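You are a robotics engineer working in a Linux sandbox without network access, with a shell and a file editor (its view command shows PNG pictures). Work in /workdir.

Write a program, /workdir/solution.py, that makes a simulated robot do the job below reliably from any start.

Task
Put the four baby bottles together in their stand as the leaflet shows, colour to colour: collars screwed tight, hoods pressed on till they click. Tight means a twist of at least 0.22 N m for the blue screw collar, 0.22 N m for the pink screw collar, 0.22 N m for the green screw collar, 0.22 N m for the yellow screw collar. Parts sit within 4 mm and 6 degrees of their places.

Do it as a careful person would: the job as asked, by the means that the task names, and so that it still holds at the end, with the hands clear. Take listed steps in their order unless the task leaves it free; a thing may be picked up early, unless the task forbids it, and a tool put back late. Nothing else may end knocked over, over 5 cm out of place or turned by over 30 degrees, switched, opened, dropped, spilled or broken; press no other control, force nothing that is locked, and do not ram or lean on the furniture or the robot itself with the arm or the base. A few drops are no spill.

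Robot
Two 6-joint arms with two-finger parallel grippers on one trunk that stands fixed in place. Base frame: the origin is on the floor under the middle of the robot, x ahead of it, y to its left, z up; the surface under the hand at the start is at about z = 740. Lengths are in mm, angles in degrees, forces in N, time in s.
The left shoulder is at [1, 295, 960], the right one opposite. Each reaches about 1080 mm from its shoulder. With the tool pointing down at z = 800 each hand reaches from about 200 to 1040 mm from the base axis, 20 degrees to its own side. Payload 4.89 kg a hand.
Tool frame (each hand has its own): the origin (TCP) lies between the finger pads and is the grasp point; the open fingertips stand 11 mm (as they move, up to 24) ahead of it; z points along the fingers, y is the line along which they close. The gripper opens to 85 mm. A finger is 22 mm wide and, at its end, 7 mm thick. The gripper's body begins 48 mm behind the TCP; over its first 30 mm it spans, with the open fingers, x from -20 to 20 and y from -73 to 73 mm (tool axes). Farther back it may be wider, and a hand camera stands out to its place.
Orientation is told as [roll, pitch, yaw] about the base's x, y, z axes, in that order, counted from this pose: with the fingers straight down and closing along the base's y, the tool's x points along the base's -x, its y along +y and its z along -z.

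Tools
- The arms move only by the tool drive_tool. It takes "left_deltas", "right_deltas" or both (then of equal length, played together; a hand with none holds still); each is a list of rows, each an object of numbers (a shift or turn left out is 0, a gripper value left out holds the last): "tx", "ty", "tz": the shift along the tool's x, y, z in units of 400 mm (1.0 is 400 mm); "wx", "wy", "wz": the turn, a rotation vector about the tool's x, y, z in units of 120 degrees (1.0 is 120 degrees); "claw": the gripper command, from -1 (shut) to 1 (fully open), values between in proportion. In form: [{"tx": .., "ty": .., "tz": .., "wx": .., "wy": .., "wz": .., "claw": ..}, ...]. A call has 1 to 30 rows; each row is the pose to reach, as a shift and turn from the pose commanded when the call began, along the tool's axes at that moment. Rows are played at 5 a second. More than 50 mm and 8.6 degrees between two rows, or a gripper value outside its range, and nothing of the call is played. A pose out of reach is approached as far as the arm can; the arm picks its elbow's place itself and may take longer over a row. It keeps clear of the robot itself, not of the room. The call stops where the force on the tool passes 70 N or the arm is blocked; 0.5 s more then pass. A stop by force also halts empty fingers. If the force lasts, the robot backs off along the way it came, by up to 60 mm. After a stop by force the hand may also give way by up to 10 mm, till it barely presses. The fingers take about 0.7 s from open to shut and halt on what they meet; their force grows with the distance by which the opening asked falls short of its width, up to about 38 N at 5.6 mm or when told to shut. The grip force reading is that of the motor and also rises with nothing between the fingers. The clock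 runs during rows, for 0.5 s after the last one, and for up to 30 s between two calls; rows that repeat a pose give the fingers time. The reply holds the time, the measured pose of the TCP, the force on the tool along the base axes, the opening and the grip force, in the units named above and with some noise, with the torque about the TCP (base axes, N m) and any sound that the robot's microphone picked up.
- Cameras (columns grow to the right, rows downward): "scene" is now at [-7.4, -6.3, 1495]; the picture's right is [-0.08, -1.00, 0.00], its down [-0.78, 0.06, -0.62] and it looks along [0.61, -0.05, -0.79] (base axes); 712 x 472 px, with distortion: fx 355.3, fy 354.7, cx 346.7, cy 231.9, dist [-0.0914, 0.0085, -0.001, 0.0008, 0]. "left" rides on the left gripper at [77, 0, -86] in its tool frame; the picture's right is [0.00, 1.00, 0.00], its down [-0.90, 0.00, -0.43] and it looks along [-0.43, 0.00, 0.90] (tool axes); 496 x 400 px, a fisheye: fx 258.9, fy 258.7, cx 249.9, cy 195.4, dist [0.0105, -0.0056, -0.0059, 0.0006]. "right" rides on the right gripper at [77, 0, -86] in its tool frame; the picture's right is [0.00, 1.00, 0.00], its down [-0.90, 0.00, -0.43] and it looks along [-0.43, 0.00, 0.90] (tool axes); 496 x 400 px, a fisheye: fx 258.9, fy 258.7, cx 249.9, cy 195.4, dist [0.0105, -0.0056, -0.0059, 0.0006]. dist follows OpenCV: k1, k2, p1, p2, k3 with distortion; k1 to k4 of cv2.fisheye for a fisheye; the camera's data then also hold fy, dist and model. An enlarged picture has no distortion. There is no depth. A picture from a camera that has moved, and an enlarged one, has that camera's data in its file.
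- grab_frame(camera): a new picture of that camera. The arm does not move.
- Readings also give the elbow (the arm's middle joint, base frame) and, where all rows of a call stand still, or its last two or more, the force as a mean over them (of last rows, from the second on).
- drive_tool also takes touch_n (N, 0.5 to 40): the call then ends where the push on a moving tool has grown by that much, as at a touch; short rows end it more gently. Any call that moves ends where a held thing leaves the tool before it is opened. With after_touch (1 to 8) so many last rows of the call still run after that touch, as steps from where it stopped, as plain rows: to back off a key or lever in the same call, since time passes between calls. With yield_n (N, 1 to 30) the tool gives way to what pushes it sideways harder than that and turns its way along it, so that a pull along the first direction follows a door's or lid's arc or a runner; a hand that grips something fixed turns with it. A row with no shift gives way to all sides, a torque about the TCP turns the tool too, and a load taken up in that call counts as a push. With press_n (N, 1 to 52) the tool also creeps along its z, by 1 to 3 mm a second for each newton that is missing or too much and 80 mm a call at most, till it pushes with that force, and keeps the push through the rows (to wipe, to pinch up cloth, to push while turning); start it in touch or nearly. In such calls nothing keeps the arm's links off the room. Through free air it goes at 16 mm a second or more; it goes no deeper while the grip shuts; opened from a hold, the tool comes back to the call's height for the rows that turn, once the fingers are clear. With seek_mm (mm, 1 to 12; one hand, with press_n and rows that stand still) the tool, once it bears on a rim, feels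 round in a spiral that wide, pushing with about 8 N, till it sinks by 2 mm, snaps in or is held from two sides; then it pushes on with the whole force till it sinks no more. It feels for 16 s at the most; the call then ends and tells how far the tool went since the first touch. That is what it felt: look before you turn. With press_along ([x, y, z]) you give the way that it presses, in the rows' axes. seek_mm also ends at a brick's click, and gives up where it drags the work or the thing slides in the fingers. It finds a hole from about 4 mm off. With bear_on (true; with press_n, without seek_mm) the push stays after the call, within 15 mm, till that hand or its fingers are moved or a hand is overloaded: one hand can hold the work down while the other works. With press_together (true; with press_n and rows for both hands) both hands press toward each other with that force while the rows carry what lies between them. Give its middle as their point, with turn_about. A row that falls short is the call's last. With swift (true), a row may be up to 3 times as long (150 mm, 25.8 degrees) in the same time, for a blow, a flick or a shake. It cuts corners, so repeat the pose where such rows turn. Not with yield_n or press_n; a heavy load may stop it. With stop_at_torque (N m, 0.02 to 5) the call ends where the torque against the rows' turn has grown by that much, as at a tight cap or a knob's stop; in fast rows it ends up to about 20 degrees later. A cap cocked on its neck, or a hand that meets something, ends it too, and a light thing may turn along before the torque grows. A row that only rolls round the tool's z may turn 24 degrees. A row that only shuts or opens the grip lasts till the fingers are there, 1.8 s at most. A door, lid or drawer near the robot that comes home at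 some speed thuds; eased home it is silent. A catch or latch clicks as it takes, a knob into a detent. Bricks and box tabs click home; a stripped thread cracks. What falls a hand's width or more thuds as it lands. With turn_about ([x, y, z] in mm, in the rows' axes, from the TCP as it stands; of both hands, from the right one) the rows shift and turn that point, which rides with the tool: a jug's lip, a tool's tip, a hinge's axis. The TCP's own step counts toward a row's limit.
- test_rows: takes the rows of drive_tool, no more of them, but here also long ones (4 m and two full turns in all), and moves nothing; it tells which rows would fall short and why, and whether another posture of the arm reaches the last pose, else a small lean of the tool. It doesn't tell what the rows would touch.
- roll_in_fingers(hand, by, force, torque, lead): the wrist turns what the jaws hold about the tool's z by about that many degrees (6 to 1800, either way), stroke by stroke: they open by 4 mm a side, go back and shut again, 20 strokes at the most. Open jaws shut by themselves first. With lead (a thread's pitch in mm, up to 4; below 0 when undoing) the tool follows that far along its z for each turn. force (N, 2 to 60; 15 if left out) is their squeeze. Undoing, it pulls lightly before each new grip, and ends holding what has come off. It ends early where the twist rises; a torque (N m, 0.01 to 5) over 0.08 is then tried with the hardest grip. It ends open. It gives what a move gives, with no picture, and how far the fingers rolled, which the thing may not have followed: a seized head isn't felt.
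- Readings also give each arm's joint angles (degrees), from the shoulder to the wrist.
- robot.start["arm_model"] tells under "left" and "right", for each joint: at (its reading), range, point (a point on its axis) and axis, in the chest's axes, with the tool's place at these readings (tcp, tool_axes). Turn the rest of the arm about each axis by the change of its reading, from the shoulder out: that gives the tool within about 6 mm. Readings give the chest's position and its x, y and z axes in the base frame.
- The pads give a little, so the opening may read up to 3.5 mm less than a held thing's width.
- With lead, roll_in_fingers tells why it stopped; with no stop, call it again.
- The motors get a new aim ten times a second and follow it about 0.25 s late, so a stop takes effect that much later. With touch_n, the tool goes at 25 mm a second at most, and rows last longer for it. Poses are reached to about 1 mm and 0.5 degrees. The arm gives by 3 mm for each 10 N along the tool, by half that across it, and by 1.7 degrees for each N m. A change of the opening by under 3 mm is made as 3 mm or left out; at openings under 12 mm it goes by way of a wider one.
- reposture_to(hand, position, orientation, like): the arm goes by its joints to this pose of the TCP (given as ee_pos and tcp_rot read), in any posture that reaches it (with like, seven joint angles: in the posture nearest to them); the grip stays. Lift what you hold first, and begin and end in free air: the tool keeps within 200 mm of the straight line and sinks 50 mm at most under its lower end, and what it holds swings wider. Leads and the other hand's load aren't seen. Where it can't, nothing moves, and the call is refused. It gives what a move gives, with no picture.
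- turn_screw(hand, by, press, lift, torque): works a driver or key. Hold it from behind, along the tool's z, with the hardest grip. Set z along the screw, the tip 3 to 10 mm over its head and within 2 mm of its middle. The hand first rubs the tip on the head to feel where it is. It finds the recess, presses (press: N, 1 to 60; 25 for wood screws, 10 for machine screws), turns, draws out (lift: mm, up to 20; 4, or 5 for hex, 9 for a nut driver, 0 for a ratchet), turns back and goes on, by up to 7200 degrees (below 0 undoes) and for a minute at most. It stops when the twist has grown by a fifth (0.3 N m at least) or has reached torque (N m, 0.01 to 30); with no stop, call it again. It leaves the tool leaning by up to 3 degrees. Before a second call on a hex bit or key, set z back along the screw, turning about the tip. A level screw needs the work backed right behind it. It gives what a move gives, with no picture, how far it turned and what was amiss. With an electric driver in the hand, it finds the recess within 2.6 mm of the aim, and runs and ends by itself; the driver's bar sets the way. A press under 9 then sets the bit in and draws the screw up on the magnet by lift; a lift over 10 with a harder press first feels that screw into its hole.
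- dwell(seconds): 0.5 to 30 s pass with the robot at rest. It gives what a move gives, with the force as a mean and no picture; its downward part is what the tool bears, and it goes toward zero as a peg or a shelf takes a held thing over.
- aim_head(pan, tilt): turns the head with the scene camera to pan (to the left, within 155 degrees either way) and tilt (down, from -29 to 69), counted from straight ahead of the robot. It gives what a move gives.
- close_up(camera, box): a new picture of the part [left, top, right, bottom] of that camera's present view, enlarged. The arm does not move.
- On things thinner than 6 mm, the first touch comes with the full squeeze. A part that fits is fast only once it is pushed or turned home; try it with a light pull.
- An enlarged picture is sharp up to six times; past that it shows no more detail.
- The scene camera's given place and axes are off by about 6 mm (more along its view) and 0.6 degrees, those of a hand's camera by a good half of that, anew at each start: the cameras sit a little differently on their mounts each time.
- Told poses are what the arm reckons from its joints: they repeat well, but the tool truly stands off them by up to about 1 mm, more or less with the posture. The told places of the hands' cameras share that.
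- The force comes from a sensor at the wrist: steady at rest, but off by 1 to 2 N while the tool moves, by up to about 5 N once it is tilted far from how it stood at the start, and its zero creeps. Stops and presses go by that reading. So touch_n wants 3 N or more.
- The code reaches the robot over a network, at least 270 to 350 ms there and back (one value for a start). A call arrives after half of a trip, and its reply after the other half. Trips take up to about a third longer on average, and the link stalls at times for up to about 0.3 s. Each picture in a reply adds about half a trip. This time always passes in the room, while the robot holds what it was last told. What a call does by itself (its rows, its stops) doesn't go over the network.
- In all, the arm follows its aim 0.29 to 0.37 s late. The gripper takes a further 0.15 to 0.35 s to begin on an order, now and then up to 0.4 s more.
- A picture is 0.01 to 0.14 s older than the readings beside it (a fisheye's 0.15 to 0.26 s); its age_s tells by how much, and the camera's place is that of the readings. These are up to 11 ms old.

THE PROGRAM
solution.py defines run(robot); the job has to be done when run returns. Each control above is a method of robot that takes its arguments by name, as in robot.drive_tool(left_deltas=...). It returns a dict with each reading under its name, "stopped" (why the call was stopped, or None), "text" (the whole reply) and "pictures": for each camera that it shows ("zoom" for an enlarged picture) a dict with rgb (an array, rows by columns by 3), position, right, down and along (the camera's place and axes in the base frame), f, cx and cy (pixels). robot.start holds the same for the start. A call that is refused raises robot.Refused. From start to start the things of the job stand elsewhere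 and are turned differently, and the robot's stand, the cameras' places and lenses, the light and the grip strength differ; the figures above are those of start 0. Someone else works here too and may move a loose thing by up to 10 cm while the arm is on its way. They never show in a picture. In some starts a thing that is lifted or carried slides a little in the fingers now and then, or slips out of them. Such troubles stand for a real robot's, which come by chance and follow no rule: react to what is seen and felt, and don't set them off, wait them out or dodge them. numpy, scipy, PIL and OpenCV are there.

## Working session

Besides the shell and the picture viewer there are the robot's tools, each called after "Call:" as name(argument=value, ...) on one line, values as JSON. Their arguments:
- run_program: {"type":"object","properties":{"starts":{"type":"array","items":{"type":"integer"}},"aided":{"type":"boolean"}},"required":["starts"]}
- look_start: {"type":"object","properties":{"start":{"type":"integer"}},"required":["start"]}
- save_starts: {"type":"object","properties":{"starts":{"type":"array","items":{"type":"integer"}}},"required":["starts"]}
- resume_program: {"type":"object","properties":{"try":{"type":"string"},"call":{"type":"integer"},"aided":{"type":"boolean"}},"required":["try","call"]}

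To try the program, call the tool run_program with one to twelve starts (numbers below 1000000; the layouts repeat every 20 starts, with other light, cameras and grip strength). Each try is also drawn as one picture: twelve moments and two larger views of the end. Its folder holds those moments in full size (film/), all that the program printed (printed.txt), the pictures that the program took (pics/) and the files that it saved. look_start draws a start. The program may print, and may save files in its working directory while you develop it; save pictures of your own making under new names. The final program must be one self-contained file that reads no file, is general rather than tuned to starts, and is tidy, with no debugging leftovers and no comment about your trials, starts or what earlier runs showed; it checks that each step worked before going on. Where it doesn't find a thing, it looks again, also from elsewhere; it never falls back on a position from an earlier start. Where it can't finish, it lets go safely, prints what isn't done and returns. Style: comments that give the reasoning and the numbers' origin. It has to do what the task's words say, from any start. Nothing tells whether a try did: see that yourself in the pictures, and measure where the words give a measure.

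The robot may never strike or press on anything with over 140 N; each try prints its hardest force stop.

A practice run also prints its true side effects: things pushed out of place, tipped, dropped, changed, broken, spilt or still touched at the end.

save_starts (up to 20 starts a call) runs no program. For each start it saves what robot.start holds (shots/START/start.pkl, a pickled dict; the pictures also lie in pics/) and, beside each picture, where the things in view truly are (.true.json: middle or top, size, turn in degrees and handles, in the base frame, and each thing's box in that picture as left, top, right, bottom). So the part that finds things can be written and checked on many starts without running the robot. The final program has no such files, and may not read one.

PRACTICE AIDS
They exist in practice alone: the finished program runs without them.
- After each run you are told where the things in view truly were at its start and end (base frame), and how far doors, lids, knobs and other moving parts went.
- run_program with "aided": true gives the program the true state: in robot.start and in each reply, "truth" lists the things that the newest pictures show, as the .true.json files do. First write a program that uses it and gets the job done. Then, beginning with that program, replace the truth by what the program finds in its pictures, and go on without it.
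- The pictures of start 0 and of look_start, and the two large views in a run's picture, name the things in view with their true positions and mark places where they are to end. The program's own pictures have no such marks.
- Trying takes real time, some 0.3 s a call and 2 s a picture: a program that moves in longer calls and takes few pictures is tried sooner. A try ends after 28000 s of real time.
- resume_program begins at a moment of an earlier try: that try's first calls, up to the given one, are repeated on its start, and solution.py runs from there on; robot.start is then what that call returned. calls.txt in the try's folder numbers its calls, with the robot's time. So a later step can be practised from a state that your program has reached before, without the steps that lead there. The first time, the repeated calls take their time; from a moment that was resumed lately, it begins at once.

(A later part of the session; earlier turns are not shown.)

```bash
cd /workdir; head -c 29000 dev/src/g_job.py
```

```text
# ---------------------------------------------------------------------------- the job

STEPS = ("bottle", "vent", "teat", "collar", "hood")  # the leaflet's order
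SEEN = 0.42    # support from which a part counts as seen: in place it has 0.5 to 0.85
TWIST = 0.32   # N m: the 0.22 asked for, and several times the sensor's noise
THREAD = 3.0   # mm a turn; a collar runs down by two turns
ACTIONS = 100  # at the most; the job takes 28 if nothing goes wrong
PATIENCE = 8   # mishaps in a row, after which the job is given up


class Job:
    def __init__(self, robot):
        self.bench = Bench()
        self.rig = Rig(robot, self.bench)
        self.planner = Planner(self.rig)
        self.doubted = {}    # by colour, a part that may or may not be on top of that stack
        self.askew = set()   # stacks whose top part has to be set on anew
        self.cocked = set()  # collars that have to be unscrewed first
        self.tight, self.clicked, self.pressed = set(), set(), Counter()

    # ------------------------------------------------------------------------ getting to know the place

    def prepare(self):
        rig, bench = self.rig, self.bench
        for hand in HANDS:  # up and back from the start, where nothing is in the way
            rig.follow(hand, sweep(hand, rig.pose(hand), PARK[hand]), WIDE)
        whole = self.overview()
        self.survey()
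        sightings = self.sight_rings(rig.picture("scene", around(bench.plate.place(0, 0, TABLE_Z + 30), 190)))
        # Views from four sides tell a camera's error on its mount from the stand's place.
        for hand in HANDS:
            for yaw, lean, distance in [(0, 0, 320), (100, 0, 220), (0, 20, 220), (-100, 0, 220)]:
                first = all(view.camera is not rig.cameras[hand] for view, *_ in sightings)
                point = np.r_[bench.plate.centre + [0, 50 * SIDE[hand]], TABLE_Z + 39]
                like = turn([0, 0, yaw - 25 * SIDE[hand]]) @ turn([0, -lean, 0]) @ DOWN
                try:
                    view = rig.look(hand, point, distance, 220 if first else 105, like, bench.seated)
                    if first:
                        bench.balance(view)
                        bench.find_stand(view)
                except Mishap as mishap:
                    print(f"Leaving out a view of the stand: {mishap}")
                    continue
                sightings += self.sight_rings(view)
                self.calibrate(sightings)
        bench.map_table(whole.locate())
        bench.loose = []

    def overview(self):
        """Map the table with the head, turning it if need be. Returns the picture."""
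        for aim in (None, (0, 50), (0, 38), (25, 50), (-25, 50)):
            if aim:
                self.rig.aim_head(*aim)
            view = self.rig.picture("scene")
            view.camera.cast = guess_cast(view)
            view.classify()
            try:
                self.bench.map_table(view)
                self.bench.balance(view)
                self.bench.find_stand(view)
                return view
            except Mishap as mishap:
                print(f"Looking again: {mishap}")
        raise NotDone("the table with the stand was not found")

    def sight_rings(self, view):
        """(view, ring's number, pixel of its top's centre) for each ring in plain view."""
        sightings = []
        for index, colour in enumerate(COLOURS):
            ring = self.bench.stacks[colour][0]
            support, ring = measure(ring, [view], (9, 9, 4), 1, 10, ring.shape.sunk)
            if support > SEEN + 0.1 and visible_edges(view, ring, -1)[-1] > 0.85:
                sightings.append((view, index, view.pixel(ring.at(ring.shape.height))))
        return sightings

    def calibrate(self, sightings):
        """Solve for the cameras' errors and the stand's place together."""
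        cameras, plate = list(self.rig.cameras.values()), self.bench.plate
        spread = np.repeat([6, 0.6, 3.5, 0.35, 3.5, 0.35], 3)  # as the task gives them
        top = TABLE_Z + MAT + PLATE + SHAPES["ring"].height

        def residuals(x):
            for camera, error in zip(cameras, x[:18].reshape(3, 6)):
                camera.error = error
            stand, misses = Patch(x[18:20], x[20], PLATE_HALF), [x[:18] / spread]
            for view, index, pixel in sightings:
                point = stand.place((index - 1.5) * PITCH, 0, top)
                misses.append((view.locate().pixel(point) - pixel) / max(0.4 * view.scale(point), 1))
            return np.concatenate(misses)

        x = least_squares(residuals, np.r_[(*(camera.error for camera in cameras), plate.centre, plate.heading)],
                          loss="soft_l1", f_scale=2).x
        residuals(x)
        self.bench.set_stand(Patch(x[18:20], x[20], PLATE_HALF))

    def survey(self):
        """Find the loose parts with the head, in two halves that overlap."""
        self.rig.park(*HANDS)
        mat = self.bench.mat
        for side in (1, -1):
            area = [mat.place(ahead, side * across, TABLE_Z + up) for across in (-70, mat.half[1] + 150)
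                    for ahead, up in ((-mat.half[0] - 50, 0), (mat.half[0] + 220, 110))]
            self.bench.update(self.rig.picture("scene", np.array(area)))

    def free_parts(self, kind):
        colours = (*self.lacking(kind), "white", "amber")
        return [part for part in self.bench.loose if part.kind == kind and part.colour in colours]

    def search(self, kind):
        """Look for a missing part with the hands' cameras, which see behind things."""
        rig, table = self.rig, self.bench.table
        self.survey()
        for across, ahead in product((0, 0.6, -0.6), (0, -0.6, 0.5)):
            if self.free_parts(kind):
                return
            point = table.place(*table.half * [ahead, across], TABLE_Z + 20)
            for hand in sorted(HANDS, key=lambda hand: -SIDE[hand] * point[1]):
                if rig.viewpoint(hand, point, 330):
                    self.bench.update(rig.look(hand, point, 330, 210))
                    break
        if not self.free_parts(kind):
            raise Mishap(f"a {kind} is nowhere to be seen")

    # ------------------------------------------------------------------------ picking up

    def gauge(self, rough, view):
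        """Measure a loose part closely and put it in the list instead of the rough one."""
        bench = self.bench

        def tried(guess):
            return measure(guess, [view], (8, 8, 3), 6 if guess.kind == "bottle" else 20, 6)

        bench.hide_blockers(view, rough)
        support, part = tried(rough)
        if support < 0.62 or rough.tilt > 45:
            options = candidates(view, rough.colour, [rough.kind], bench.floor, np.zeros_like(view.hidden))
            guesses = [guess for _, guess in sorted(options, key=lambda item: -item[0]) if guess.is_near(rough)]
            guesses = guesses[:3] + [guess for guess in guesses[3:] if guess.tilt < 1]
            support, part = max([(support, part), *map(tried, guesses)], key=lambda item: item[0])
        bench.loose.remove(rough)
        if support < SEEN:
            raise Mishap(f"the {rough} is not where it was")
        # What it rests on tells its height better than its size in the picture does.
        floors = {bench.floor(point) for point in around(part.centre, 12 if part.tilt < 4 else 30)}
        floor = min(floors, key=lambda level: abs(level - part.lowest))
        if abs(floor - part.lowest) < 6:
            flat = part.tilt < 4 or (part.kind == "bottle" and part.tilt > 84)
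            axis = part.axis if not flat else UP if part.tilt < 4 else unit(part.axis * [1, 1, 0])
            part = measure(part.resting(part.centre, floor, axis), [view], (4, 4, 0.3), 0.5 if flat else 3, 5)[1]
        bench.loose.append(part)
        return part

    def find(self, hop):
        """Look down on the hop's part and its neighbours, and measure it."""
        rig, part = self.rig, hop.part
        self.planner.trying = hop.hand, Pose(part.centre, hop.pick)
        self.bench.update(rig.look(hop.hand, part.centre, 260, 150, hop.pick, [part]))
        alike = [other for other in self.bench.loose if (other.kind, other.colour) == (part.kind, part.colour)]
        rough = min(alike, key=lambda other: np.linalg.norm(other.centre - part.centre), default=None)
        if rough is None or np.linalg.norm(rough.centre - part.centre) > 45:
            raise Mishap(f"the {part} is not where it was")
        return self.gauge(rough, self.close_view(hop.hand, rough))

    def close_view(self, hand, *parts, border=9):
        return self.rig.picture(hand, np.vstack([
            part.circles([(r + border, z + k * border / 2) for r, z in part.shape.outline for k in (-1, 1)], 8)
            for part in parts]))

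    def pick(self, part, plan):
        """Take up a measured part by the hop that plan(part) gives. Returns that hop."""
        rig, grasp = self.rig, GRASPS[part.kind]
        for attempt in range(1, 5):
            hop = plan(part)
            if hop is None:
                raise Mishap(f"there is no way to take the {part}")
            hand, held = hop.hand, in_hand(part, hop.slant)
            self.planner.trying = hand, Pose(part.centre, hop.pick)
            rig.park(other_hand(hand))
            rig.travel(hand, pose_for(held, part, hop.pick).backed(stand_off(part)), grasp.opening)
            part, before = self.gauge(part, self.close_view(hand, part)), part
            if angle(part.axis, before.axis) < 5 * attempt and np.linalg.norm(part.centre - before.centre) < 4:
                break
        else:
            raise Mishap(f"the {part} looks different each time")
        pose = pose_for(held, part, hop.pick)
        rig.slide(hand, pose.backed(stand_off(part) - 8))
        if rig.feel(hand, pose, 5) > 2.5:
            raise Mishap(f"the fingers met something on the way to the {part}")
        held = rig.pose(hand).to_tool(part)
        rig.grip(hand, grasp.squeeze)
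        self.bench.loose.remove(part)
        if not (rig.is_holding(hand) and grasp.width - 5 < rig.gap(hand) < 2 * part.shape.radius + 2.5):
            raise Mishap(f"the fingers did not get the {part}")
        # The pads have brought it into the middle between them.
        rig.held[hand] = held.moved([0, -held.at(grasp.height)[1], 0])
        rig.slide(hand, rig.pose(hand).shifted(self.planner.lift(part) * UP))
        return hop

    # ------------------------------------------------------------------------ putting down

    def check_held(self, hand, view):
        """Measure the part in the fingers. Returns how far (mm) it has slid, or inf if it is not seen."""
        rig, pose = self.rig, self.rig.pose(hand)
        prior = pose.to_base(rig.held[hand])
        if not rig.is_holding(hand):
            raise Mishap(f"the {prior} has left the fingers")
        firm = measure(prior, [view], (0.7, 0.7, 0.7), 1.5, 1.5)
        free = measure(prior, [view], (4, 4, 4), 10, 9)
        if max(firm[0], free[0]) < SEEN:  # it may have swung round between the pads, and sunk
            pivot = prior.at(GRASPS[prior.kind].height)
            swings = [turn(degrees * pose.rot[:, 1]) for degrees in range(-60, 61, 20)]
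            guesses = [prior.moved(pivot - swung @ pivot - 6 * UP, swung) for swung in swings]
            free = max((measure(guess, [view], (5, 5, 5), 8, 12) for guess in guesses), key=lambda item: item[0])
        # The fingers hide much of it, so the pose from the grasp stands unless the picture is plain.
        support, part = free if free[0] > firm[0] + 0.06 else firm
        if support < SEEN - 0.05:
            return np.inf
        rig.held[hand] = pose.to_tool(part)
        return max(np.linalg.norm(part.at(height) - prior.at(height)) for height in (0, part.shape.height))

    def check_top(self, colour, view):
        """Measure the top part of this stack anew, if enough of it shows."""
        stack = self.bench.stacks[colour]
        top, fast = stack[-1], len(stack) == 1 or colour in self.tight
        self.bench.hide_blockers(view, top)
        if visible_edges(view, top, top.shape.sunk)[-1] < 0.3:
            return
        support, part = measure(top, [view], (3, 3, 0.5), 1, 7, top.shape.sunk)
        if support < SEEN:
            support, part = measure(top, [view], (8, 8, 0.5), 1, 15, top.shape.sunk)
        # What is fast cannot have been knocked off, so less proof is needed of it.
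        if support < (SEEN - 0.1 if fast else SEEN):
            if not fast:
                self.doubted[colour] = stack.pop()
            raise Mishap(f"the {top} is not where it was in the stand")
        stack[-1] = part

    def let_go(self, hand, part):
        rig = self.rig
        rig.grip(hand, max(GRASPS[part.kind].opening, rig.gap(hand) + 8))
        rig.held[hand] = None
        rig.slide(hand, rig.pose(hand).backed(stand_off(part)))

    def lay_down(self, hand, hop=None):
        """Put the held part on the mat: as the hop has it, or else wherever it can go."""
        rig = self.rig
        for _ in range(3):
            hop = hop or self.planner.set_down(hand)
            goal, lift = hop.goal, self.planner.lift(hop.goal)
            self.planner.trying = hand, Pose(goal.centre, hop.place)
            rig.travel(hand, pose_for(rig.held[hand], goal, hop.place).shifted(lift * UP))
            view = self.close_view(hand, rig.pose(hand).to_base(rig.held[hand]), border=25)
            # If it is not seen, it is set down by feel alone.
            if not 8 < self.check_held(hand, view) < np.inf:
                break
            hop = None
        else:
            raise Mishap(f"the {goal} does not keep still in the fingers")
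        pose = pose_for(rig.held[hand], goal, hop.place)
        rig.slide(hand, pose.shifted((lift - 8) * UP))
        rig.feel(hand, pose, 5)
        self.let_go(hand, goal)
        self.bench.loose.append(goal)

    def lower(self, hand, pose):
        """Feel down to pose, giving way to a rim that pushes from the side. Returns whether it got there."""
        free = self.rig.force(hand)
        for force in (7, 10, 12):
            # A part that has caught on a rim stays at least 5 mm short.
            if self.rig.feel(hand, pose, force) < 3:
                return True
            push = (self.rig.force(hand) - free) * [1, 1, 0]
            pose = pose.shifted(unit(push) * min(0.5 * np.linalg.norm(push), 1.2))
        return False

    def insert(self, hop):
        """Set the held part on its seat, let go and see that it sits."""
        rig, hand, goal, colour = self.rig, hop.hand, hop.goal, hop.colour
        grasp, stack, lift = GRASPS[goal.kind], self.bench.stacks[colour], self.planner.lift(goal)
        self.planner.trying = hand, Pose(goal.centre, hop.place)
        for _ in range(3):
            over = pose_for(rig.held[hand], goal, hop.place).shifted(lift * UP)
            rig.travel(hand, over.shifted(aside(over, goal.pos)))
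            view = self.close_view(hand, rig.pose(hand).to_base(rig.held[hand]), stack[-1])
            slid = self.check_held(hand, view)
            held, meant = rig.held[hand], in_hand(goal, hop.slant)
            if (slid == np.inf or angle(held.axis, meant.axis) > 14
                    or np.linalg.norm(held.at(grasp.height) - meant.at(grasp.height)) > goal.shape.height / 6 + 2):
                print(f"The {goal} has slid in the fingers; setting it down to take it anew.")
                return self.lay_down(hand)
            view.paint_part(view.hidden, rig.pose(hand).to_base(held), grow=1.5)
            self.check_top(colour, view)
            goal = self.planner.seat(goal, colour)
            pose = pose_for(held, goal, hop.place).shifted(grasp.drop * UP)
            rim = stack[-1].at(stack[-1].shape.height)[2] - goal.pos[2]
            self.doubted[colour] = goal  # should it slip out now, it may land on its seat
            rig.follow(hand, stacked([line(rig.pose(hand), pose.shifted(lift * UP), 7),
                                      line(pose.shifted(lift * UP), pose.shifted((rim + 7) * UP), 10)]))
            if self.lower(hand, pose):
                break
            rig.slide(hand, pose.shifted(lift * UP))
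            del self.doubted[colour]
        else:
            raise Mishap(f"the {goal} does not go onto its seat")
        self.let_go(hand, goal)
        rig.slide(hand, rig.pose(hand).shifted(aside(rig.pose(hand), goal.pos) / 2))
        if not self.inspect(colour, hand, self.close_view(hand, goal)):
            raise Mishap(f"the {goal} is not on its seat")

    def inspect(self, colour, hand, view=None):
        """Returns whether the doubted part is on this stack, and notes if it sits askew."""
        rig, stack = self.rig, self.bench.stacks[colour]
        goal, below = self.planner.seat(self.doubted[colour], colour), stack[-1]
        like = rig.pose(hand).rot
        for yaw in (0, 90, -90):
            if yaw or view is None:
                view = rig.look(hand, goal.centre, 200, 75, turn(yaw * UP) @ like, stack)
            self.bench.hide_blockers(view, goal)
            support, part = measure(goal, [view], (3, 3, 2), 10, 9, goal.shape.sunk)
            if support < SEEN + 0.1:
                raised = measure(goal.moved(8 * UP), [view], (7, 7, 6), 25, 15, goal.shape.sunk)
                support, part = max((support, part), raised, key=lambda item: item[0])
            # The part below shows better than this one only if it is bare.
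            bare = measure(below, [view], (5, 5, 0.5), 1, 9, below.shape.sunk)[0]
            if support > max(SEEN, bare - 0.08) or bare > SEEN + 0.1:
                break
        del self.doubted[colour]
        if support < max(SEEN, bare - 0.08):
            if bare < SEEN and len(stack) > 1 and colour not in self.tight:
                self.doubted[colour] = stack.pop()
            return False
        # The task allows 4 mm and 6 degrees; a part that has caught on a rim is off by more.
        off = part.at(GRASPS[goal.kind].height) - goal.at(GRASPS[goal.kind].height)
        if part.tilt > 7 or np.linalg.norm(off / [3.5, 3.5, 4.5]) > 1:
            print(f"The {goal} sits askew.")
            self.askew.add(colour)
            stack.append(part)
        else:
            stack.append(replace(goal, pos=np.r_[part.centre[:2], goal.pos[2]]))
        return True

    def carry(self, hop):
        if hop.final:
            self.insert(hop)
        else:
            self.lay_down(hop.hand, hop)

    def advance(self, kind):
        """Carry one part of this kind to its seat, or one hop nearer, or a neighbour out of its way."""
        planner, colours = self.planner, self.lacking(kind)
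        if not self.free_parts(kind):
            self.search(kind)
        parts = self.free_parts(kind)
        # A lying bottle goes in with a tilted hand, best while the other rings are empty.
        lying = [part for part in parts if kind == "bottle" and part.tilt > 45]
        if hop := planner.route(lying, colours) or planner.route(parts, colours):
            return self.carry(self.pick(self.find(hop), lambda part: planner.route([part], [hop.colour])))
        nearness = {other: min(np.linalg.norm(other.centre - part.centre) for part in parts if part is not other)
                    for other in self.bench.loose if parts != [other]}
        for other in sorted(nearness, key=nearness.get):
            if nearness[other] < 150 and (hop := planner.move_away(other)):
                return self.carry(self.pick(self.find(hop), planner.move_away))
        # Seen from afar, it may only seem to be out of reach.
        hand = min(HANDS, key=lambda hand: np.linalg.norm(BASE[hand] - parts[0].centre))
        self.find(Hop(0, parts[0], parts[0], hand, 0, DOWN, DOWN, colours[0], False))
        if not planner.route(self.free_parts(kind), colours):
            raise Mishap(f"there is no way to take the {parts[0]}")
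        return None

    def reseat(self, colour):
        """Lift the top part off this stack and set it on anew."""
        self.askew.remove(colour)
        part = self.doubted[colour] = self.bench.stacks[colour].pop()
        self.bench.loose.append(part)
        hop = self.pick(part, lambda part: self.planner.route([part], [colour]))
        del self.doubted[colour]
        self.carry(hop)

    # ------------------------------------------------------------------------ screwing and pressing

    def screw(self, colour):
        """One hand holds the bottle, which would spin in its ring; the other turns the collar."""
        rig, stack, grasp = self.rig, self.bench.stacks[colour], GRASPS["collar"]
        upright = max(HANDS, key=lambda hand: -rig.pose(hand).rot[2, 2] - rig.pose(hand).pos[2] / 5000)
        plan = self.planner.clamp(colour, upright)
        if plan is None:
            return self.make_room(colour)
        hand, rot, clamp = plan
        holder, held = other_hand(hand), in_hand(stack[-1], 0)
        if hand != upright:
            rig.park(hand, holder)
        self.planner.trying = hand, Pose(stack[-1].centre, rot)
        rig.travel(hand, pose_for(held, stack[-1], rot).backed(60), grasp.opening)
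        self.check_top(colour, self.close_view(hand, stack[-1]))
        self.planner.trying = holder, clamp
        rig.travel(holder, clamp.backed(90), GRASPS["bottle"].opening)
        # From the side, the holder's camera sees well how high the collar is, and how far to the left.
        _, before = measure(stack[-1], [self.close_view(holder, stack[-1])], (1.5, 1.5, 3), 2, 7)
        clamp = clamp.shifted(clamp.rot[:, 1] * ((before.centre - clamp.pos) @ clamp.rot[:, 1]))
        if rig.feel(holder, clamp, 5) > 3:
            raise Mishap(f"the hand met something on the way to the {colour} bottle")
        rig.grip(holder, SHUT)
        if abs(rig.gap(holder) - GRASPS["bottle"].width) > 3:
            raise Mishap(f"the fingers did not get the {colour} bottle")
        self.check_top(colour, self.close_view(hand, stack[-1]))
        pose = pose_for(held, stack[-1], rot)
        rig.slide(hand, pose.backed(40))
        if rig.feel(hand, pose, 5) > 3:
            raise Mishap(f"the fingers met something on the way to the {colour} collar")
        twist = 0.0
        if colour in self.cocked:
            rig.call("roll_in_fingers", hand=hand, by=-800, force=40, lead=-THREAD)
        for _ in range(0 if colour in self.cocked else 3):
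            rig.call("roll_in_fingers", hand=hand, by=760, force=30, torque=0.26, lead=THREAD)
            if (twist := self.pull_tight(hand)) >= TWIST:
                break
        rig.grip(hand, grasp.opening)
        rig.grip(holder, GRASPS["bottle"].opening)
        rig.slide(hand, rig.pose(hand).backed(65))
        rig.slide(holder, rig.pose(holder).backed(90))
        home = replace(before, pos=np.r_[before.pos[:2], stack[0].pos[2] + SEAT["collar"] - 2 * THREAD])
        _, collar = measure(home, [self.close_view(holder, home)], (1.5, 1.5, 3), 4, 8)
        down = collar.pos[2] < home.pos[2] + 2.5 and collar.tilt < 4.5
        stack[-1] = replace(stack[-1], pos=np.r_[stack[-1].pos[:2], (home if down else collar).pos[2]])
        if colour in self.cocked:
            self.cocked.remove(colour)
            self.askew.add(colour)
        elif down and twist >= TWIST:
            print(f"The {colour} collar is tight at {twist:.2f} N m.")
            self.tight.add(colour)
        else:
            self.cocked.add(colour)
            raise Mishap(f"the {colour} collar is not down and tight")
        return None

    def make_room(self, colour):
        """Move away the loose part that lies nearest to where a hand comes in to hold this bottle."""
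        front = self.bench.stacks[colour][0].pos - 70 * AHEAD
        for part in sorted(self.bench.loose, key=lambda part: np.linalg.norm(part.centre - front)):
            if hop := self.planner.move_away(part):
                return self.carry(self.pick(self.find(hop), self.planner.move_away))
        raise Mishap(f"there is no room to hold the {colour} bottle")

    def pull_tight(self, hand):
        """Turn on in small steps, reading the twist at rest after each. Returns the last one."""
        rig = self.rig
        rig.grip(hand, GRASPS["collar"].opening - 4)
        if abs(roll := Posture(hand, stacked([rig.pose(hand)])).roll[0]) > 100:
            rig.slide(hand, Pose(rig.pose(hand).pos, rig.pose(hand).rot @ turn((np.sign(roll) * 100 - roll) * UP)))

        def torque():
            return np.mean([rig.call("dwell", seconds=0.5)[f"{hand}_wrist_torque"][2] for _ in range(2)])

        zero, twist, step = torque(), 0.0, 2.0
        rig.grip(hand, SHUT)
        for _ in range(10):
            rig.call("drive_tool", **{f"{hand}_deltas": [{"wz": step * share / 120} for share in (0.5, 1)]})
            twist = torque() - zero
            if twist >= TWIST:
                break
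            # The twist grows by 0.025 N m a degree once the collar bears on the teat.
            step = np.clip((TWIST - twist) / 0.025, 1.5, 5)
        return twist

    def press(self, colour):
        """Push the hood home with the shut fingertips, and listen for its click."""
        rig, stack = self.rig, self.bench.stacks[colour]
        hood = stack[-1]
        ways = self.planner.holds(hood, (0,))
        if not ways:
            raise Mishap(f"no hand gets over the {hood}")
        hand, _ = min(ways, key=lambda way: np.linalg.norm(rig.pose(way[0]).pos - hood.pos))
        rot = swing(rig.pose(hand).rot[:, 2], -UP) @ rig.pose(hand).rot
        if Posture(hand, stacked([Pose(hood.at(90), rot)])).spare[0] < 3:
            rot = ways[hand, 0][1]
        top = Pose(hood.at(hood.shape.height + fingertip(SHUT)), rot)
        rig.park(other_hand(hand))
        rig.travel(hand, top.backed(14))
        self.check_top(colour, self.close_view(hand, hood))
        top.pos[:2] = stack[-1].centre[:2]
        rig.grip(hand, SHUT)
        snaps = rig.snaps
        rig.feel(hand, top.backed(-2), 4)
        for force in (26, 34, 44):  # a push fit takes 24 N at the most
            if rig.snaps == snaps:
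                rig.call("drive_tool", **{f"{hand}_deltas": [{}] * 4}, press_n=force)
        self.pressed[colour] += 1
        if rig.snaps > snaps:
            self.clicked.add(colour)
        rig.slide(hand, top.backed(35))
        if colour not in self.clicked:
            self.doubted[colour] = stack.pop()
            raise Mishap(f"the {hood} did not click")

    # ------------------------------------------------------------------------ the whole

    def withdraw(self):
        """Get both hands out of wherever they are, keeping hold only of what they carry."""
        rig = self.rig
        rig.call("dwell", seconds=1.5)  # whatever fell comes to rest
        for hand in sorted(HANDS, key=lambda hand: rig.pose(hand).rot[2, 2]):
            if not rig.is_holding(hand):
                rig.held[hand] = None
            elif rig.held[hand] is None:
                rig.grip(hand, min(rig.gap(hand) + 12, WIDE))
            pose = rig.pose(hand)
            if np.linalg.norm(pose.pos - PARK[hand].pos) > 10 and pose.pos[2] < CLUTTER + 70:
                rig.drive(hand, line(pose, pose.shifted(40 * UP) if rig.held[hand] else pose.backed(60), 20))

    def recover(self):
        """After a mishap: look at everything afresh, and put down what is still held."""
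        rig, bench = self.rig, self.bench
        self.withdraw()
        rig.park(*HANDS)
        plate = bench.plate
        bench.find_stand(rig.picture("scene", around(plate.place(0, 0, TABLE_Z + 30), 330)))
        if np.linalg.norm(bench.plate.corners(0) - plate.corners(0), axis=1).max() < 15:
            bench.set_stand(plate)  # it has not moved, and was known better
        bench.loose = [part for part in bench.loose if not any(
            part.is_near(self.planner.seat(doubted, colour)) for colour, doubted in self.doubted.items())]
        for hand in HANDS:
            if held := rig.held[hand]:
                self.doubted = {colour: part for colour, part in self.doubted.items() if part.kind != held.kind}
                self.survey()
                self.lay_down(hand)
        while self.doubted:
            colour = min(self.doubted)
            self.inspect(colour, min(HANDS, key=lambda hand: np.linalg.norm(BASE[hand] - bench.stacks[colour][0].pos)))
        self.survey()

    def lacking(self, kind):
        return [colour for colour in COLOURS if kind not in [part.kind for part in self.bench.stacks.get(colour, ())]]

    def next_action(self):
        """What is to be done next, as (method, its argument); None at the end."""
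        for colour in self.askew:
            return self.reseat, colour
        for kind in STEPS:
            for colour in COLOURS if kind == "hood" else ():
                if colour not in self.tight:
                    return self.screw, colour
                if colour not in (*self.lacking("hood"), *self.clicked) and self.pressed[colour] < 
```

```bash
cd /workdir; tail -c +29001 dev/src/g_job.py; cat dev/hook.py
```

```text
3:
                    return self.press, colour
            if self.lacking(kind):
                return self.advance, kind
        return None

    def assemble(self):
        self.prepare()
        mishaps, step, upset = 0, None, False
        for _ in range(ACTIONS):
            try:
                if upset:
                    self.recover()
                    upset = False
                if (action := self.next_action()) is None:
                    return self.rig.park(*HANDS)
                method, argument = action
                if argument in STEPS and argument != step:
                    step = argument
                    print(f"{self.rig.reading['t']:.0f} s: the {step}s")
                    self.survey()
                method(argument)
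                mishaps = 0
            except (Mishap, self.rig.robot.Refused) as mishap:
                print(f"{self.rig.reading['t']:.0f} s: {mishap}")
                self.planner.avoid_last()
                mishaps, upset = mishaps + 1, True
                if mishaps > PATIENCE:
                    raise NotDone(str(mishap)) from mishap
        raise NotDone("too much has had to be done over")

    def undone(self):
        missing = [f"{colour} {kind} not in place" for kind in STEPS for colour in self.lacking(kind)]
        missing += [f"{colour} collar not tight" for colour in COLOURS if colour not in self.tight]
        return missing + [f"{colour} hood not clicked" for colour in COLOURS if colour not in self.clicked]


def run(robot):
    job = Job(robot)
    try:
        job.assemble()
    except (NotDone, Mishap, robot.Refused) as reason:
        print(f"Stopping: {reason}")
        try:
            job.withdraw()
            for hand in HANDS:
                if job.rig.held[hand] is not None:
                    job.lay_down(hand)
            job.rig.park(*HANDS)
        except (NotDone, Mishap, robot.Refused) as further:
            print(f"Could not clear the hands: {further}")
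    print("Not done: " + "; ".join(job.undone()) if job.undone() else "All four bottles are assembled.")


# ===== development hook (not part of the final program) =====
import os, time as _time, traceback as _tb, pickle as _pk
np.set_printoptions(precision=1, suppress=True, linewidth=200)
_S = {'n': 0, 'job': None, 'truth': None}
_logf = open('log.txt', 'w')
def _log(*a):
    j = _S['job']; print('%.0f' % (j.rig.reading['t'] if j else 0), *a, file=_logf, flush=True)
def _d(p): return '%s %s t%.1f' % (p, p.centre.round(1), p.tilt)
def _err(p):
    best = None
    for t in _S['truth'] or []:
        n = t['name']; k = 'hood' if 'hood' in n else 'collar' if 'collar' in n else 'vent' if 'vent' in n else 'teat' if 'teat' in n else 'bottle' if 'baby' in n else None
        d = p.centre - t['centre']
        if k == p.kind and np.linalg.norm(d) < 40 and (best is None or np.linalg.norm(d) < best[0]): best = np.linalg.norm(d), 'ERR %s tt%s' % (d.round(1), t['tilt'])
    return best[1] if best else ''
_measure = measure
def measure(prior, views, *a, **k):
    s, p = _measure(prior, views, *a, **k); v = views[-1]
    who = _tb.extract_stack()[-2].name
    v.drawn = getattr(v, 'drawn', []) + [(who, s, prior, p, a)]
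    if who != 'sight_rings': _log('   m', v.n, who, _d(p), 'd', (p.centre - prior.centre).round(1), 's%.2f' % s, _err(p))
    return s, p
_picture = Rig.picture
def _flush():
    v = _S.get('view')
    if v is not None:
        b = _S['job'].bench
        _pk.dump(dict(jpg=cv2.imencode('.png', v.rgb0[..., ::-1])[1], pic=v.pic, cast=v.camera.cast, error=v.camera.error, mount=v.mount, name=v.name, hidden=cv2.imencode('.png', v.hidden0)[1],
                      drawn=[(w, s, vars(a), vars(p), g) for w, s, a, p, g in getattr(v, 'drawn', [])], truth=v.truth, bench=v.bench,
                      after=[vars(p) for p in b.loose]), open('v%03d.pk' % v.n, 'wb'))
def _bench(b):
    f = lambda q: None if q is None else (q.centre, q.heading, q.half)
    return dict(table=f(b.table), mat=f(b.mat), leaflet=f(b.leaflet), plate=f(b.plate), loose=[dict(vars(p)) for p in b.loose], stacks={c: [dict(vars(p)) for p in s] for c, s in b.stacks.items()})
class _Spy:
    def __init__(s, r): s.r = r
    def __getattr__(s, n):
        a = getattr(s.r, n)
        if n in ('start', 'Refused'): return a
        def f(**k):
            r = a(**k); _S['calls'] = _S.get('calls', 0) + 1
            if n == 'grab_frame': pass
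            elif n == 'close_up': _S['pic'] = r['pictures']['zoom']; _S['truth'] = r.get('truth')
            else:
                extra = [l for l in r['text'].split('\n') if l and not l.startswith(('left_', 'right_', 'chest', 'head', 't:', 'stops so', 'stopped in')) and 'joints allow' not in l]
                if r['stopped'] or extra: _log('  !', _S['calls'], n, (r['stopped'] or '')[:75], [e[:140] for e in extra if not e.startswith('stopped')])
            return r
        return f
def _pic(self, name, points=None):
    _flush(); v = _picture(self, name, points); _S['n'] += 1; v.n = _S['n']; v.name = name; v.rgb0 = _S['pic']['rgb']; v.hidden0 = v.hidden.copy()
    v.pic = {k: x for k, x in _S['pic'].items() if k != 'rgb'}; v.truth = _S['truth']; v.bench = _bench(self.bench); _S['view'] = v
    return v
Rig.picture = _pic
def _wrap(cls, name, show):
    f = getattr(cls, name)
    def g(self, *a, **k):
        t = _time.process_time(); r = f(self, *a, **k); m = show(self, a, r)
        if m: _log(name, m, '(%.1fs)' % (_time.process_time() - t) if _time.process_time() - t > 1.5 else '')
        return r
    setattr(cls, name, g)
_wrap(Planner, 'route', lambda s, a, h: 'none' if not h else '%s %s slant %d cost %.0f -> %s %s #%d' % (_d(h.part), h.hand, h.slant, h.cost, h.colour, 'seat' if h.final else _d(h.goal), _S['calls']))
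_wrap(Planner, 'clamp', lambda s, a, r: 'none' if not r else '%s %s %s %s #%d' % (a[0], r[0], r[2].pos, r[2].rot[:, 2].round(2), _S['calls']))
_wrap(Rig, 'feel', lambda s, a, r: '%s short %.1f off %s F %s' % (a[0], r, (s.pose(a[0]).pos - a[1].pos).round(1), s.reading[a[0] + '_contact_force']))
_wrap(Rig, 'grip', lambda s, a, r: a[1] < 42 and '%s gap %.1f f %.0f F %s' % (a[0], s.gap(a[0]), s.reading[a[0] + '_grip_force'], s.reading[a[0] + '_contact_force']))
_wrap(Bench, 'update', lambda s, a, r: 'v%d n=%d ' % (a[0].n, len(s.loose)) + str({str(k): v for k, v in Counter(str(p) + ('*' if p.tilt > 45 else '') for p in s.loose).items() if '*' in k or v != (4 if k in ('vent', 'teat') else 1)}))
_wrap(Job, 'calibrate', lambda s, a, r: '%d %s stand %s %.1f' % (len(a[0]), [c.error.round(2) for c in s.rig.cameras.values()], s.bench.plate.centre, s.bench.plate.heading))
_wrap(Job, 'pull_tight', lambda s, a, r: '%.2f z %.1f' % (r, s.rig.pose(a[0]).pos[2]))
_print = print
def print(*a, **k):
    if 'file' not in k: _log('>>>', *a, '#%d' % _S.get('calls', 0))
    _print(*a, **k)
_init = Job.__init__
def _jinit(self, robot): _init(self, robot); _S['job'] = self
Job.__init__ = _jinit
_run = run
def run(robot):
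    try: _run(_Spy(robot))
    except Exception: _log(_tb.format_exc()); raise
    finally: _flush()
PATIENCE = 3
ACTIONS = 48
```

```bash
cd /workdir; for s in 100 106 109; do echo == $s; grep -n -B14 -A12 'not where it was' runs/015_start$s/log.txt | cut -c1-190; done
```

```text
== 100
225-546    m 75 check_held teat [647.7 -56.9 919.4] t0.6 d [ 0.7  0.3 -0.3] s0.45 ERR [ 1.7  0.1 -0.6] tt0
226-546    m 75 check_held teat [649.9 -56.1 915.9] t3.4 d [ 2.9  1.1 -3.7] s0.51 ERR [ 3.9  0.9 -4.1] tt0
227-546    m 75 check_top vent [620.1 -64.6 857.2] t0.3 d [-0.2  0.1 -0. ] s0.68 ERR [0.1 0.4 0.2] tt0
228-551 feel right short -0.2 off [ 0.5  0.3 -0.1] F [-0.4, -0.9, 0.5] 
229-553 grip right gap 39.2 f 0 F [-0.3, -0.8, 0.6] 
230-556    m 76 inspect teat [617.6 -65.1 880.6] t5.5 d [-2.6 -0.5  1.4] s0.74 ERR [ 0.6 -0.1  0.6] tt6
231-556    m 76 inspect vent [622.2 -64.1 857.3] t0.4 d [2.  0.5 0.1] s0.16 ERR [2.2 0.9 0.3] tt0
232-556 route none 
233-556 route teat [ 495.  -169.1  765. ] t0.0 right slant 0 cost 38 -> pink seat #252 
234-559 update v77 n=10 {'blue collar*': 1, 'teat': 2} 
235-559    m 78 tried teat [ 496.5 -167.8  763.8] t0.7 d [ 3.4  0.3 -1.2] s0.71 ERR [ 0.5  0.2 -1.2] tt0
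236-559    m 78 gauge teat [ 496.2 -167.8  764.8] t0.4 d [-0.3 -0.  -0.2] s0.70 ERR [ 0.2  0.2 -0.2] tt0
237-559 route teat [ 496.2 -167.8  764.8] t0.4 right slant 0 cost 39 -> pink seat #255 
238-562    m 79 tried teat [ 506.1 -171.6  765.3] t10.8 d [ 9.9 -3.8  0.5] s0.08 
239:562 >>> 562 s: the teat is not where it was #257
240-571 update v81 n=9 {'teat': 1} 
241-571 update v82 n=10 {'teat': 2} 
242-571 route none 
243-571 route teat [517.5 -89.5 765. ] t0.0 right slant 0 cost 40 -> pink seat #263 
244-577 update v83 n=10 {'teat': 2} 
245-577    m 84 tried teat [517.3 -89.6 763.9] t0.3 d [ 3.   0.5 -1.1] s0.71 ERR [ 0.3  0.4 -1.1] tt0
246-577    m 84 gauge teat [517.  -89.6 764.8] t0.3 d [-0.2 -0.  -0.2] s0.71 ERR [ 0.   0.4 -0.2] tt0
247-577 route teat [517.  -89.6 764.8] t0.3 right slant 0 cost 40 -> pink seat #266 
248-581    m 85 tried teat [517.6 -89.4 764.8] t0.1 d [ 0.6  0.2 -0. ] s0.73 ERR [ 0.6  0.6 -0.2] tt0
249-581    m 85 gauge teat [517.6 -89.4 764.9] t0.1 d [-0.1 -0.  -0.1] s0.73 ERR [ 0.6  0.6 -0.1] tt0
250-587 feel right short 0.3 off [-0.4 -0.2  0.3] F [0.0, -0.3, 0.3] 
251-590 grip right gap 23.5 f 6 F [-0.1, -0.6, 0.5] 
== 106
98-282    m 37 check_top green ring [ 590.2 -129.1  768.2] t0.8 d [ 0.2 -0.3  0.2] s0.88 
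99-289 feel right short -0.1 off [ 0.3  0.3 -0.1] F [-0.1, 0.5, 0.1] 
100-294    m 38 inspect green bottle [ 590.2 -128.8  807.1] t0.2 d [-0.   0.4 -0.1] s0.75 ERR [0.2 0.2 0.1] tt0
101-294    m 38 inspect green ring [ 590.3 -128.8  768.5] t0.4 d [0.1 0.3 0.2] s0.52 
102-294 >>> 294 s: the vents #117
103-299 update v39 n=16 {} 
104-299 update v40 n=16 {} 
105-299 route none 
106-299 route vent [ 446.7 -294.8  756. ] t0.0 right slant 0 cost 32 -> yellow seat #120 
107-304 update v41 n=16 {} 
108-304    m 42 tried vent [ 445.6 -293.7  754.5] t0.2 d [ 0.3  0.2 -1.5] s0.73 ERR [ 0.6  0.3 -1.5] tt0
109-304    m 42 gauge vent [ 445.3 -293.7  755.7] t0.3 d [-0.3 -0.  -0.3] s0.71 ERR [ 0.3  0.3 -0.3] tt0
110-304 route vent [ 445.3 -293.7  755.7] t0.3 right slant 0 cost 32 -> yellow seat #123 
111-308    m 43 tried vent [ 443.  -299.5  755.5] t6.4 d [-2.3 -5.7 -0.2] s0.07 
112:308 >>> 308 s: the vent is not where it was #125
113-316 update v45 n=15 {'vent': 3} 
114-316 update v46 n=16 {} 
115-316 route none 
116-316 route vent [ 425.  -383.1  756. ] t0.0 right slant 0 cost 30 -> yellow seat #131 
117-323 update v47 n=16 {} 
118-323    m 48 tried vent [ 423.8 -382.8  754.8] t0.2 d [ 0.4  0.2 -1.2] s0.71 ERR [ 0.8  0.2 -1.2] tt0
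119-323    m 48 gauge vent [ 423.5 -382.8  755.7] t0.2 d [-0.3 -0.  -0.3] s0.70 ERR [ 0.5  0.2 -0.3] tt0
120-323 route vent [ 423.5 -382.8  755.7] t0.2 right slant 0 cost 31 -> yellow seat #134 
121-327    m 49 tried vent [ 424.5 -383.2  755.7] t0.4 d [ 1.1 -0.4 -0.1] s0.76 ERR [ 1.5 -0.2 -0.3] tt0
122-327    m 49 gauge vent [ 424.5 -383.2  755.8] t0.3 d [-0.1  0.  -0.2] s0.76 ERR [ 1.5 -0.2 -0.2] tt0
123-333 feel right short 0.1 off [-0.2  0.3  0.1] F [0.4, 0.0, 0.8] 
124-336 grip right gap 33.3 f 29 F [-0.2, 0.0, 0.7] 
== 109
112-302 grip right gap 33.5 f 26 F [0.4, 0.2, 0.7] 
113-306    m 45 check_held vent [ 868.6 -105.5  896. ] t0.4 d [0.1 0.3 0.8] s0.65 ERR [0.6 0.5 0. ] tt0
114-306    m 45 check_held vent [ 868.4 -105.5  896.2] t0.4 d [-0.   0.3  1. ] s0.66 ERR [0.4 0.5 0.2] tt0
115-306    m 45 check_top yellow bottle [ 840.1 -106.9  806.4] t0.8 d [ 0.2 -0.5 -1. ] s0.66 ERR [ 0.1  0.1 -0.6] tt0
116-311 feel right short -0.2 off [ 0.1  0.1 -0.2] F [0.3, 0.1, 0.1] 
117-316    m 46 inspect vent [ 839.8 -106.9  856.7] t0.2 d [ 0.  -0.1 -0.6] s0.76 ERR [-0.2  1.1 -0.3] tt0
118-316    m 46 inspect yellow bottle [ 839.8 -106.7  806.6] t0.3 d [-0.3  0.2  0.2] s0.42 ERR [-0.2  0.3 -0.4] tt0
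119-316 route none 
120-316 route vent [652.8 126.9 756. ] t0.0 left slant 0 cost 50 -> pink seat #142 
121-325 update v47 n=14 {'vent': 2} 
122-325    m 48 tried vent [653.1 126.9 754.1] t0.5 d [ 0.6  0.2 -1.9] s0.74 ERR [ 0.1 -0.1 -1.9] tt0
123-325    m 48 gauge vent [652.6 126.8 755.6] t0.3 d [-0.5 -0.  -0.4] s0.72 ERR [-0.4 -0.2 -0.4] tt0
124-325 route vent [652.6 126.8 755.6] t0.3 left slant 0 cost 50 -> pink seat #146 
125-329    m 49 tried vent [650.7 131.7 755.5] t6.7 d [-1.9  4.8 -0.1] s0.06 
126:329 >>> 329 s: the vent is not where it was #148
127-337 update v51 n=14 {'vent': 2} 
128-337 update v52 n=14 {'vent': 2} 
129-337 route none 
130-337 route vent [668.8  43.9 756. ] t0.0 left slant 0 cost 52 -> pink seat #154 
131-345 update v53 n=14 {'vent': 2} 
132-345    m 54 tried vent [669.1  43.3 753.9] t0.5 d [ 0.6 -0.  -2.1] s0.73 ERR [ 0.1  0.3 -2.1] tt0
133-345    m 54 gauge vent [668.5  43.2 755.6] t0.3 d [-0.5 -0.  -0.4] s0.70 ERR [-0.5  0.2 -0.4] tt0
134-345 route vent [668.5  43.2 755.6] t0.3 left slant 0 cost 52 -> pink seat #157 
135-349    m 55 tried vent [669.3  42.7 755.2] t0.4 d [ 0.8 -0.6 -0.4] s0.75 ERR [ 0.3 -0.3 -0.8] tt0
136-349    m 55 gauge vent [669.1  42.7 755.7] t0.3 d [-0.2  0.  -0.3] s0.74 ERR [ 0.1 -0.3 -0.3] tt0
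137-354 feel left short -0.4 off [-0.1  0.4 -0.4] F [-0.1, -0.2, 0.3] 
138-358 grip left gap 33.3 f 27 F [-0.3, -1.0, 0.2] 
```

```bash
cd /workdir; echo == 105; grep -n -B14 -A22 'has slid' runs/015_start105/log.txt | cut -c1-190; echo == 111;  grep -n -B8 -A16 'askew' runs/015_start111/log.txt | cut -c1-170
```

```text
== 105
63-191 feel right short 29.3 off [-0.1  0.3 29.3] F [0.2, -0.2, 1.1] 
64-191   ! 79 drive_tool stopped in row 3 (right hand): the force on the tool changed by as much as  []
65-192 feel right short 29.3 off [ 0.   0.4 29.3] F [-0.2, 0.1, 2.6] 
66-192   ! 80 drive_tool stopped in row 3 (right hand): the force on the tool changed by as much as  []
67-194 feel right short 29.3 off [ 0.  -0.  29.3] F [-0.3, 0.1, 1.5] 
68-197    m 29 check_held yellow bottle [662.7 158.8 920.7] t0.9 d [0.8 0.3 0.2] s0.14 ERR [ 0.7 -0.2 29.7] tt0
69-197    m 29 check_held yellow bottle [662.5 161.5 920.9] t4.9 d [0.6 3.  0.3] s0.14 ERR [ 0.5  2.5 29.9] tt0
70-197    m 29 <genexpr> yellow bottle [669.6 164.8 919. ] t55.5 d [ 1.6  0.1 -0.5] s0.18 ERR [ 7.6  5.8 28. ] tt0
71-197    m 29 <genexpr> yellow bottle [667.2 166.8 910.6] t39.9 d [ 0.7  3.7 -6.3] s0.27 ERR [ 5.2  7.8 19.6] tt0
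72-197    m 29 <genexpr> yellow bottle [658.1 157.6 911.1] t28.5 d [-6.3 -3.3 -4. ] s0.17 ERR [-3.9 -1.4 20.1] tt0
73-197    m 29 <genexpr> yellow bottle [661.2 157.  913.8] t4.6 d [-0.7 -1.5 -0.7] s0.18 ERR [-0.8 -2.  22.8] tt0
74-197    m 29 <genexpr> yellow bottle [662.3 157.6 918.9] t19.8 d [2.8 1.5 3.7] s0.11 ERR [ 0.3 -1.4 27.9] tt0
75-197    m 29 <genexpr> yellow bottle [646.4 150.9 915.9] t44.5 d [-11.   -3.1  -1. ] s0.12 ERR [-15.6  -8.1  24.9] tt0
76-197    m 29 <genexpr> yellow bottle [656.8 143.5 912.1] t64.0 d [ 1.  -8.9 -7.4] s0.15 ERR [ -5.2 -15.5  21.1] tt0
77:197 >>> The yellow bottle has slid in the fingers; setting it down to take it anew. #83
78-212    m 30 check_held yellow bottle [ 379.7 -281.5  840.9] t0.5 d [ 0.9 -0.4 -0.2] s0.12 ERR [-0.3 -0.5 29.9] tt1
79-212    m 30 check_held yellow bottle [ 372.5 -282.2  835.9] t7.6 d [-6.4 -1.1 -5.2] s0.18 ERR [-7.5 -1.2 24.9] tt1
80-212    m 30 <genexpr> yellow bottle [ 394.6 -280.9  846.1] t53.2 d [7.1 0.1 6. ] s0.27 ERR [14.6  0.1 35.1] tt1
81-212    m 30 <genexpr> yellow bottle [ 381.9 -281.4  836. ] t37.0 d [-3.4 -0.4 -1.4] s0.23 ERR [ 1.9 -0.4 25. ] tt1
82-212    m 30 <genexpr> yellow bottle [ 371.9 -281.3  829.9] t23.7 d [-10.3  -0.3  -5.8] s0.21 ERR [-8.1 -0.3 18.9] tt1
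83-212    m 30 <genexpr> yellow bottle [ 373.3 -281.9  832.1] t8.1 d [-5.5 -0.8 -3. ] s0.19 ERR [-6.7 -0.9 21.1] tt1
84-212    m 30 <genexpr> yellow bottle [ 379.3 -282.   836.7] t11.6 d [ 3.9 -0.9  0.9] s0.16 ERR [-0.7 -1.  25.7] tt1
85-212    m 30 <genexpr> yellow bottle [ 375.2 -284.4  841.4] t43.0 d [ 2.8 -3.3  3.9] s0.09 ERR [-4.8 -3.4 30.4] tt1
86-212    m 30 <genexpr> yellow bottle [ 369.1 -287.1  838.5] t64.9 d [-1.1 -6.  -1.6] s0.12 ERR [-10.9  -6.1  27.5] tt1
87-224   ! 87 drive_tool stopped in row 3 (right hand): the force on the tool changed by as much as  []
88-225 feel right short 28.3 off [ 0.6  0.4 28.3] F [0.1, -0.5, 1.3] 
89-229 route none 
90-229 route yellow bottle [ 381. -283.  799.] t0.0 right slant 0 cost 38 -> yellow seat #89 
91-232 update v31 n=18 {'green collar*': 1} 
92-232    m 32 tried yellow bottle [ 381.9 -283.1  795.9] t0.1 d [ 0.8  0.5 -1.1] s0.67 ERR [-0.1 -0.1 -1.1] tt0
93-232    m 32 gauge yellow bottle [ 381.7 -283.1  796.7] t0.2 d [-0.2 -0.  -0.3] s0.66 ERR [-0.3 -0.1 -0.3] tt0
94-232 route yellow bottle [ 381.7 -283.1  796.7] t0.2 right slant 0 cost 38 -> yellow seat #92 
95-237    m 33 tried yellow bottle [ 381.7 -283.1  796. ] t0.1 d [-0.  -0.  -0.6] s0.64 ERR [-0.3 -0.1 -1. ] tt0
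96-237    m 33 gauge yellow bottle [ 381.6 -283.1  796.4] t0.2 d [-0.1  0.  -0.6] s0.63 ERR [-0.4 -0.1 -0.6] tt0
97-244 feel right short 0.5 off [ 0.2 -0.5  0.5] F [0.3, -0.6, 0.1] 
98-248 grip right gap 47.2 f 41 F [-0.2, -0.1, 0.6] 
99-254    m 34 check_held yellow bottle [660.6 160.6 920.9] t0.5 d [ 0.4 -0.3  0.2] s0.46 ERR [-0.4 -0.4 -1.1] tt1
== 111
163-383 grip right gap 23.1 f 8 F [0.0, -0.1, 0.8] 
164-386    m 62 check_held teat [ 618.5 -149.4  918.1] t1.0 d [ 0.2  0.3 -0.5] s0.40 ERR [1.5 0.6 0.1] tt0
165-386    m 62 check_held teat [ 621.  -148.7  914.1] t3.5 d [ 2.7  0.9 -4.6] s0.47 ERR [ 4.   1.3 -3.9] tt0
166-386    m 62 check_top vent [ 590.  -156.   856.8] t0.2 d [-0.4  0.1 -0. ] s0.69 ERR [ 1.   1.  -0.2] tt0
167-391 feel right short -0.4 off [-0.3 -0.4 -0.4] F [0.1, 0.1, 0.8] 
168-393 grip right gap 38.7 f 0 F [0.1, 0.1, 0.6] 
169-396    m 63 inspect teat [ 586.4 -157.4  881.1] t7.2 d [-3.7 -1.4  2.3] s0.67 ERR [1.4 0.6 0.1] tt7
170-396    m 63 inspect vent [ 591.5 -156.   857. ] t0.8 d [1.5 0.  0.2] s0.22 ERR [ 2.5  1.  -0. ] tt0
171:396 >>> The teat sits askew. #199
172-396 route teat [ 586.4 -157.4  881.1] t7.2 right slant 0 cost 38 -> yellow seat #199 
173-398    m 64 tried teat [ 586.6 -157.2  880.8] t7.7 d [ 0.2  0.2 -0.2] s0.70 ERR [ 1.6  0.8 -0.2] tt7
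174-404 feel right short 0.2 off [ 0.8 -0.1  0.3] F [-0.4, 0.0, 0.6] 
175-407 grip right gap 23.1 f 8 F [-0.2, -0.2, 3.2] 
176-410    m 65 check_held teat [ 617.2 -148.8  918.5] t0.9 d [ 0.5  0.2 -0.2] s0.41 ERR [ 1.2  0.2 -0.5] tt0
177-410    m 65 check_held teat [ 619.8 -148.   914.2] t4.5 d [ 3.1  0.9 -4.5] s0.49 ERR [ 3.8  1.  -4.8] tt0
178-410    m 65 check_top vent [ 589.6 -156.6  856.9] t0.2 d [-0.4 -0.6  0.1] s0.70 ERR [ 0.6  0.4 -0.1] tt0
179-415 feel right short -0.4 off [ 0.3  0.1 -0.4] F [-0.1, -0.1, 0.8] 
180-416 grip right gap 38.7 f 0 F [-0.1, 0.0, 0.7] 
181-419    m 66 inspect teat [ 586.2 -157.6  881.4] t7.1 d [-3.4 -1.   2.6] s0.69 ERR [1.2 0.4 0.4] tt7
182-419    m 66 inspect vent [ 591.6 -156.1  857.1] t0.4 d [2.1 0.4 0.2] s0.23 ERR [2.6 0.9 0.1] tt0
183:419 >>> The teat sits askew. #214
184-419 route teat [ 586.2 -157.6  881.4] t7.1 right slant 0 cost 38 -> yellow seat #214 
185-422    m 67 tried teat [ 586.6 -157.3  880.7] t7.3 d [ 0.4  0.4 -0.8] s0.70 ERR [ 1.6  0.7 -0.3] tt7
186-427 feel right short -0.6 off [ 0.4  0.3 -0.6] F [-0.2, -0.1, 0.7] 
187-431 grip right gap 23.1 f 7 F [-0.3, 0.0, 0.8] 
188-434    m 68 check_held teat [ 617.4 -150.   918. ] t0.5 d [ 0.8  0.1 -0.3] s0.45 ERR [ 2.4 -0.  -0. ] tt0
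189-434    m 68 check_held teat [ 619.7 -149.3  914.2] t2.8 d [ 3.1  0.8 -4. ] s0.51 ERR [ 4.7  0.7 -3.8] tt0
190-434    m 68 check_top vent [ 589.7 -156.4  856.9] t0.2 d [ 0.1  0.2 -0. ] s0.69 ERR [ 0.7  0.6 -0.1] tt0
191-438 feel right short -0.1 off [ 0.   0.3 -0.1] F [0.1, 0.2, 0.9] 
192-440 grip right gap 38.7 f 0 F [0.0, 0.1, 1.0] 
193-443    m 69 inspect teat [ 586.6 -156.2  880.9] t6.5 d [-3.1  0.2  2.1] s0.67 ERR [ 0.6  0.8 -0.1] tt6
194-443    m 69 inspect vent [ 591.5 -155.7  857. ] t0.5 d [1.8 0.7 0.2] s0.21 ERR [2.5 1.3 0. ] tt0
195-443 route none 
196-443 route teat [419.1 -78.9 765. ] t0.0 right slant 0 cost 36 -> green seat #229 
197-447 update v70 n=11 {'teat': 3} 
198-447    m 71 tried teat [420.  -78.2 764.5] t1.1 d [ 1.3  1.6 -0.5] s0.65 ERR [ 1.   0.8 -0.5] tt0
199-447    m 71 gauge teat [419.8 -78.3 764.9] t0.4 d [-0.3 -0.1 -0.1] s0.65 ERR [ 0.8  0.7 -0.1] tt0
```

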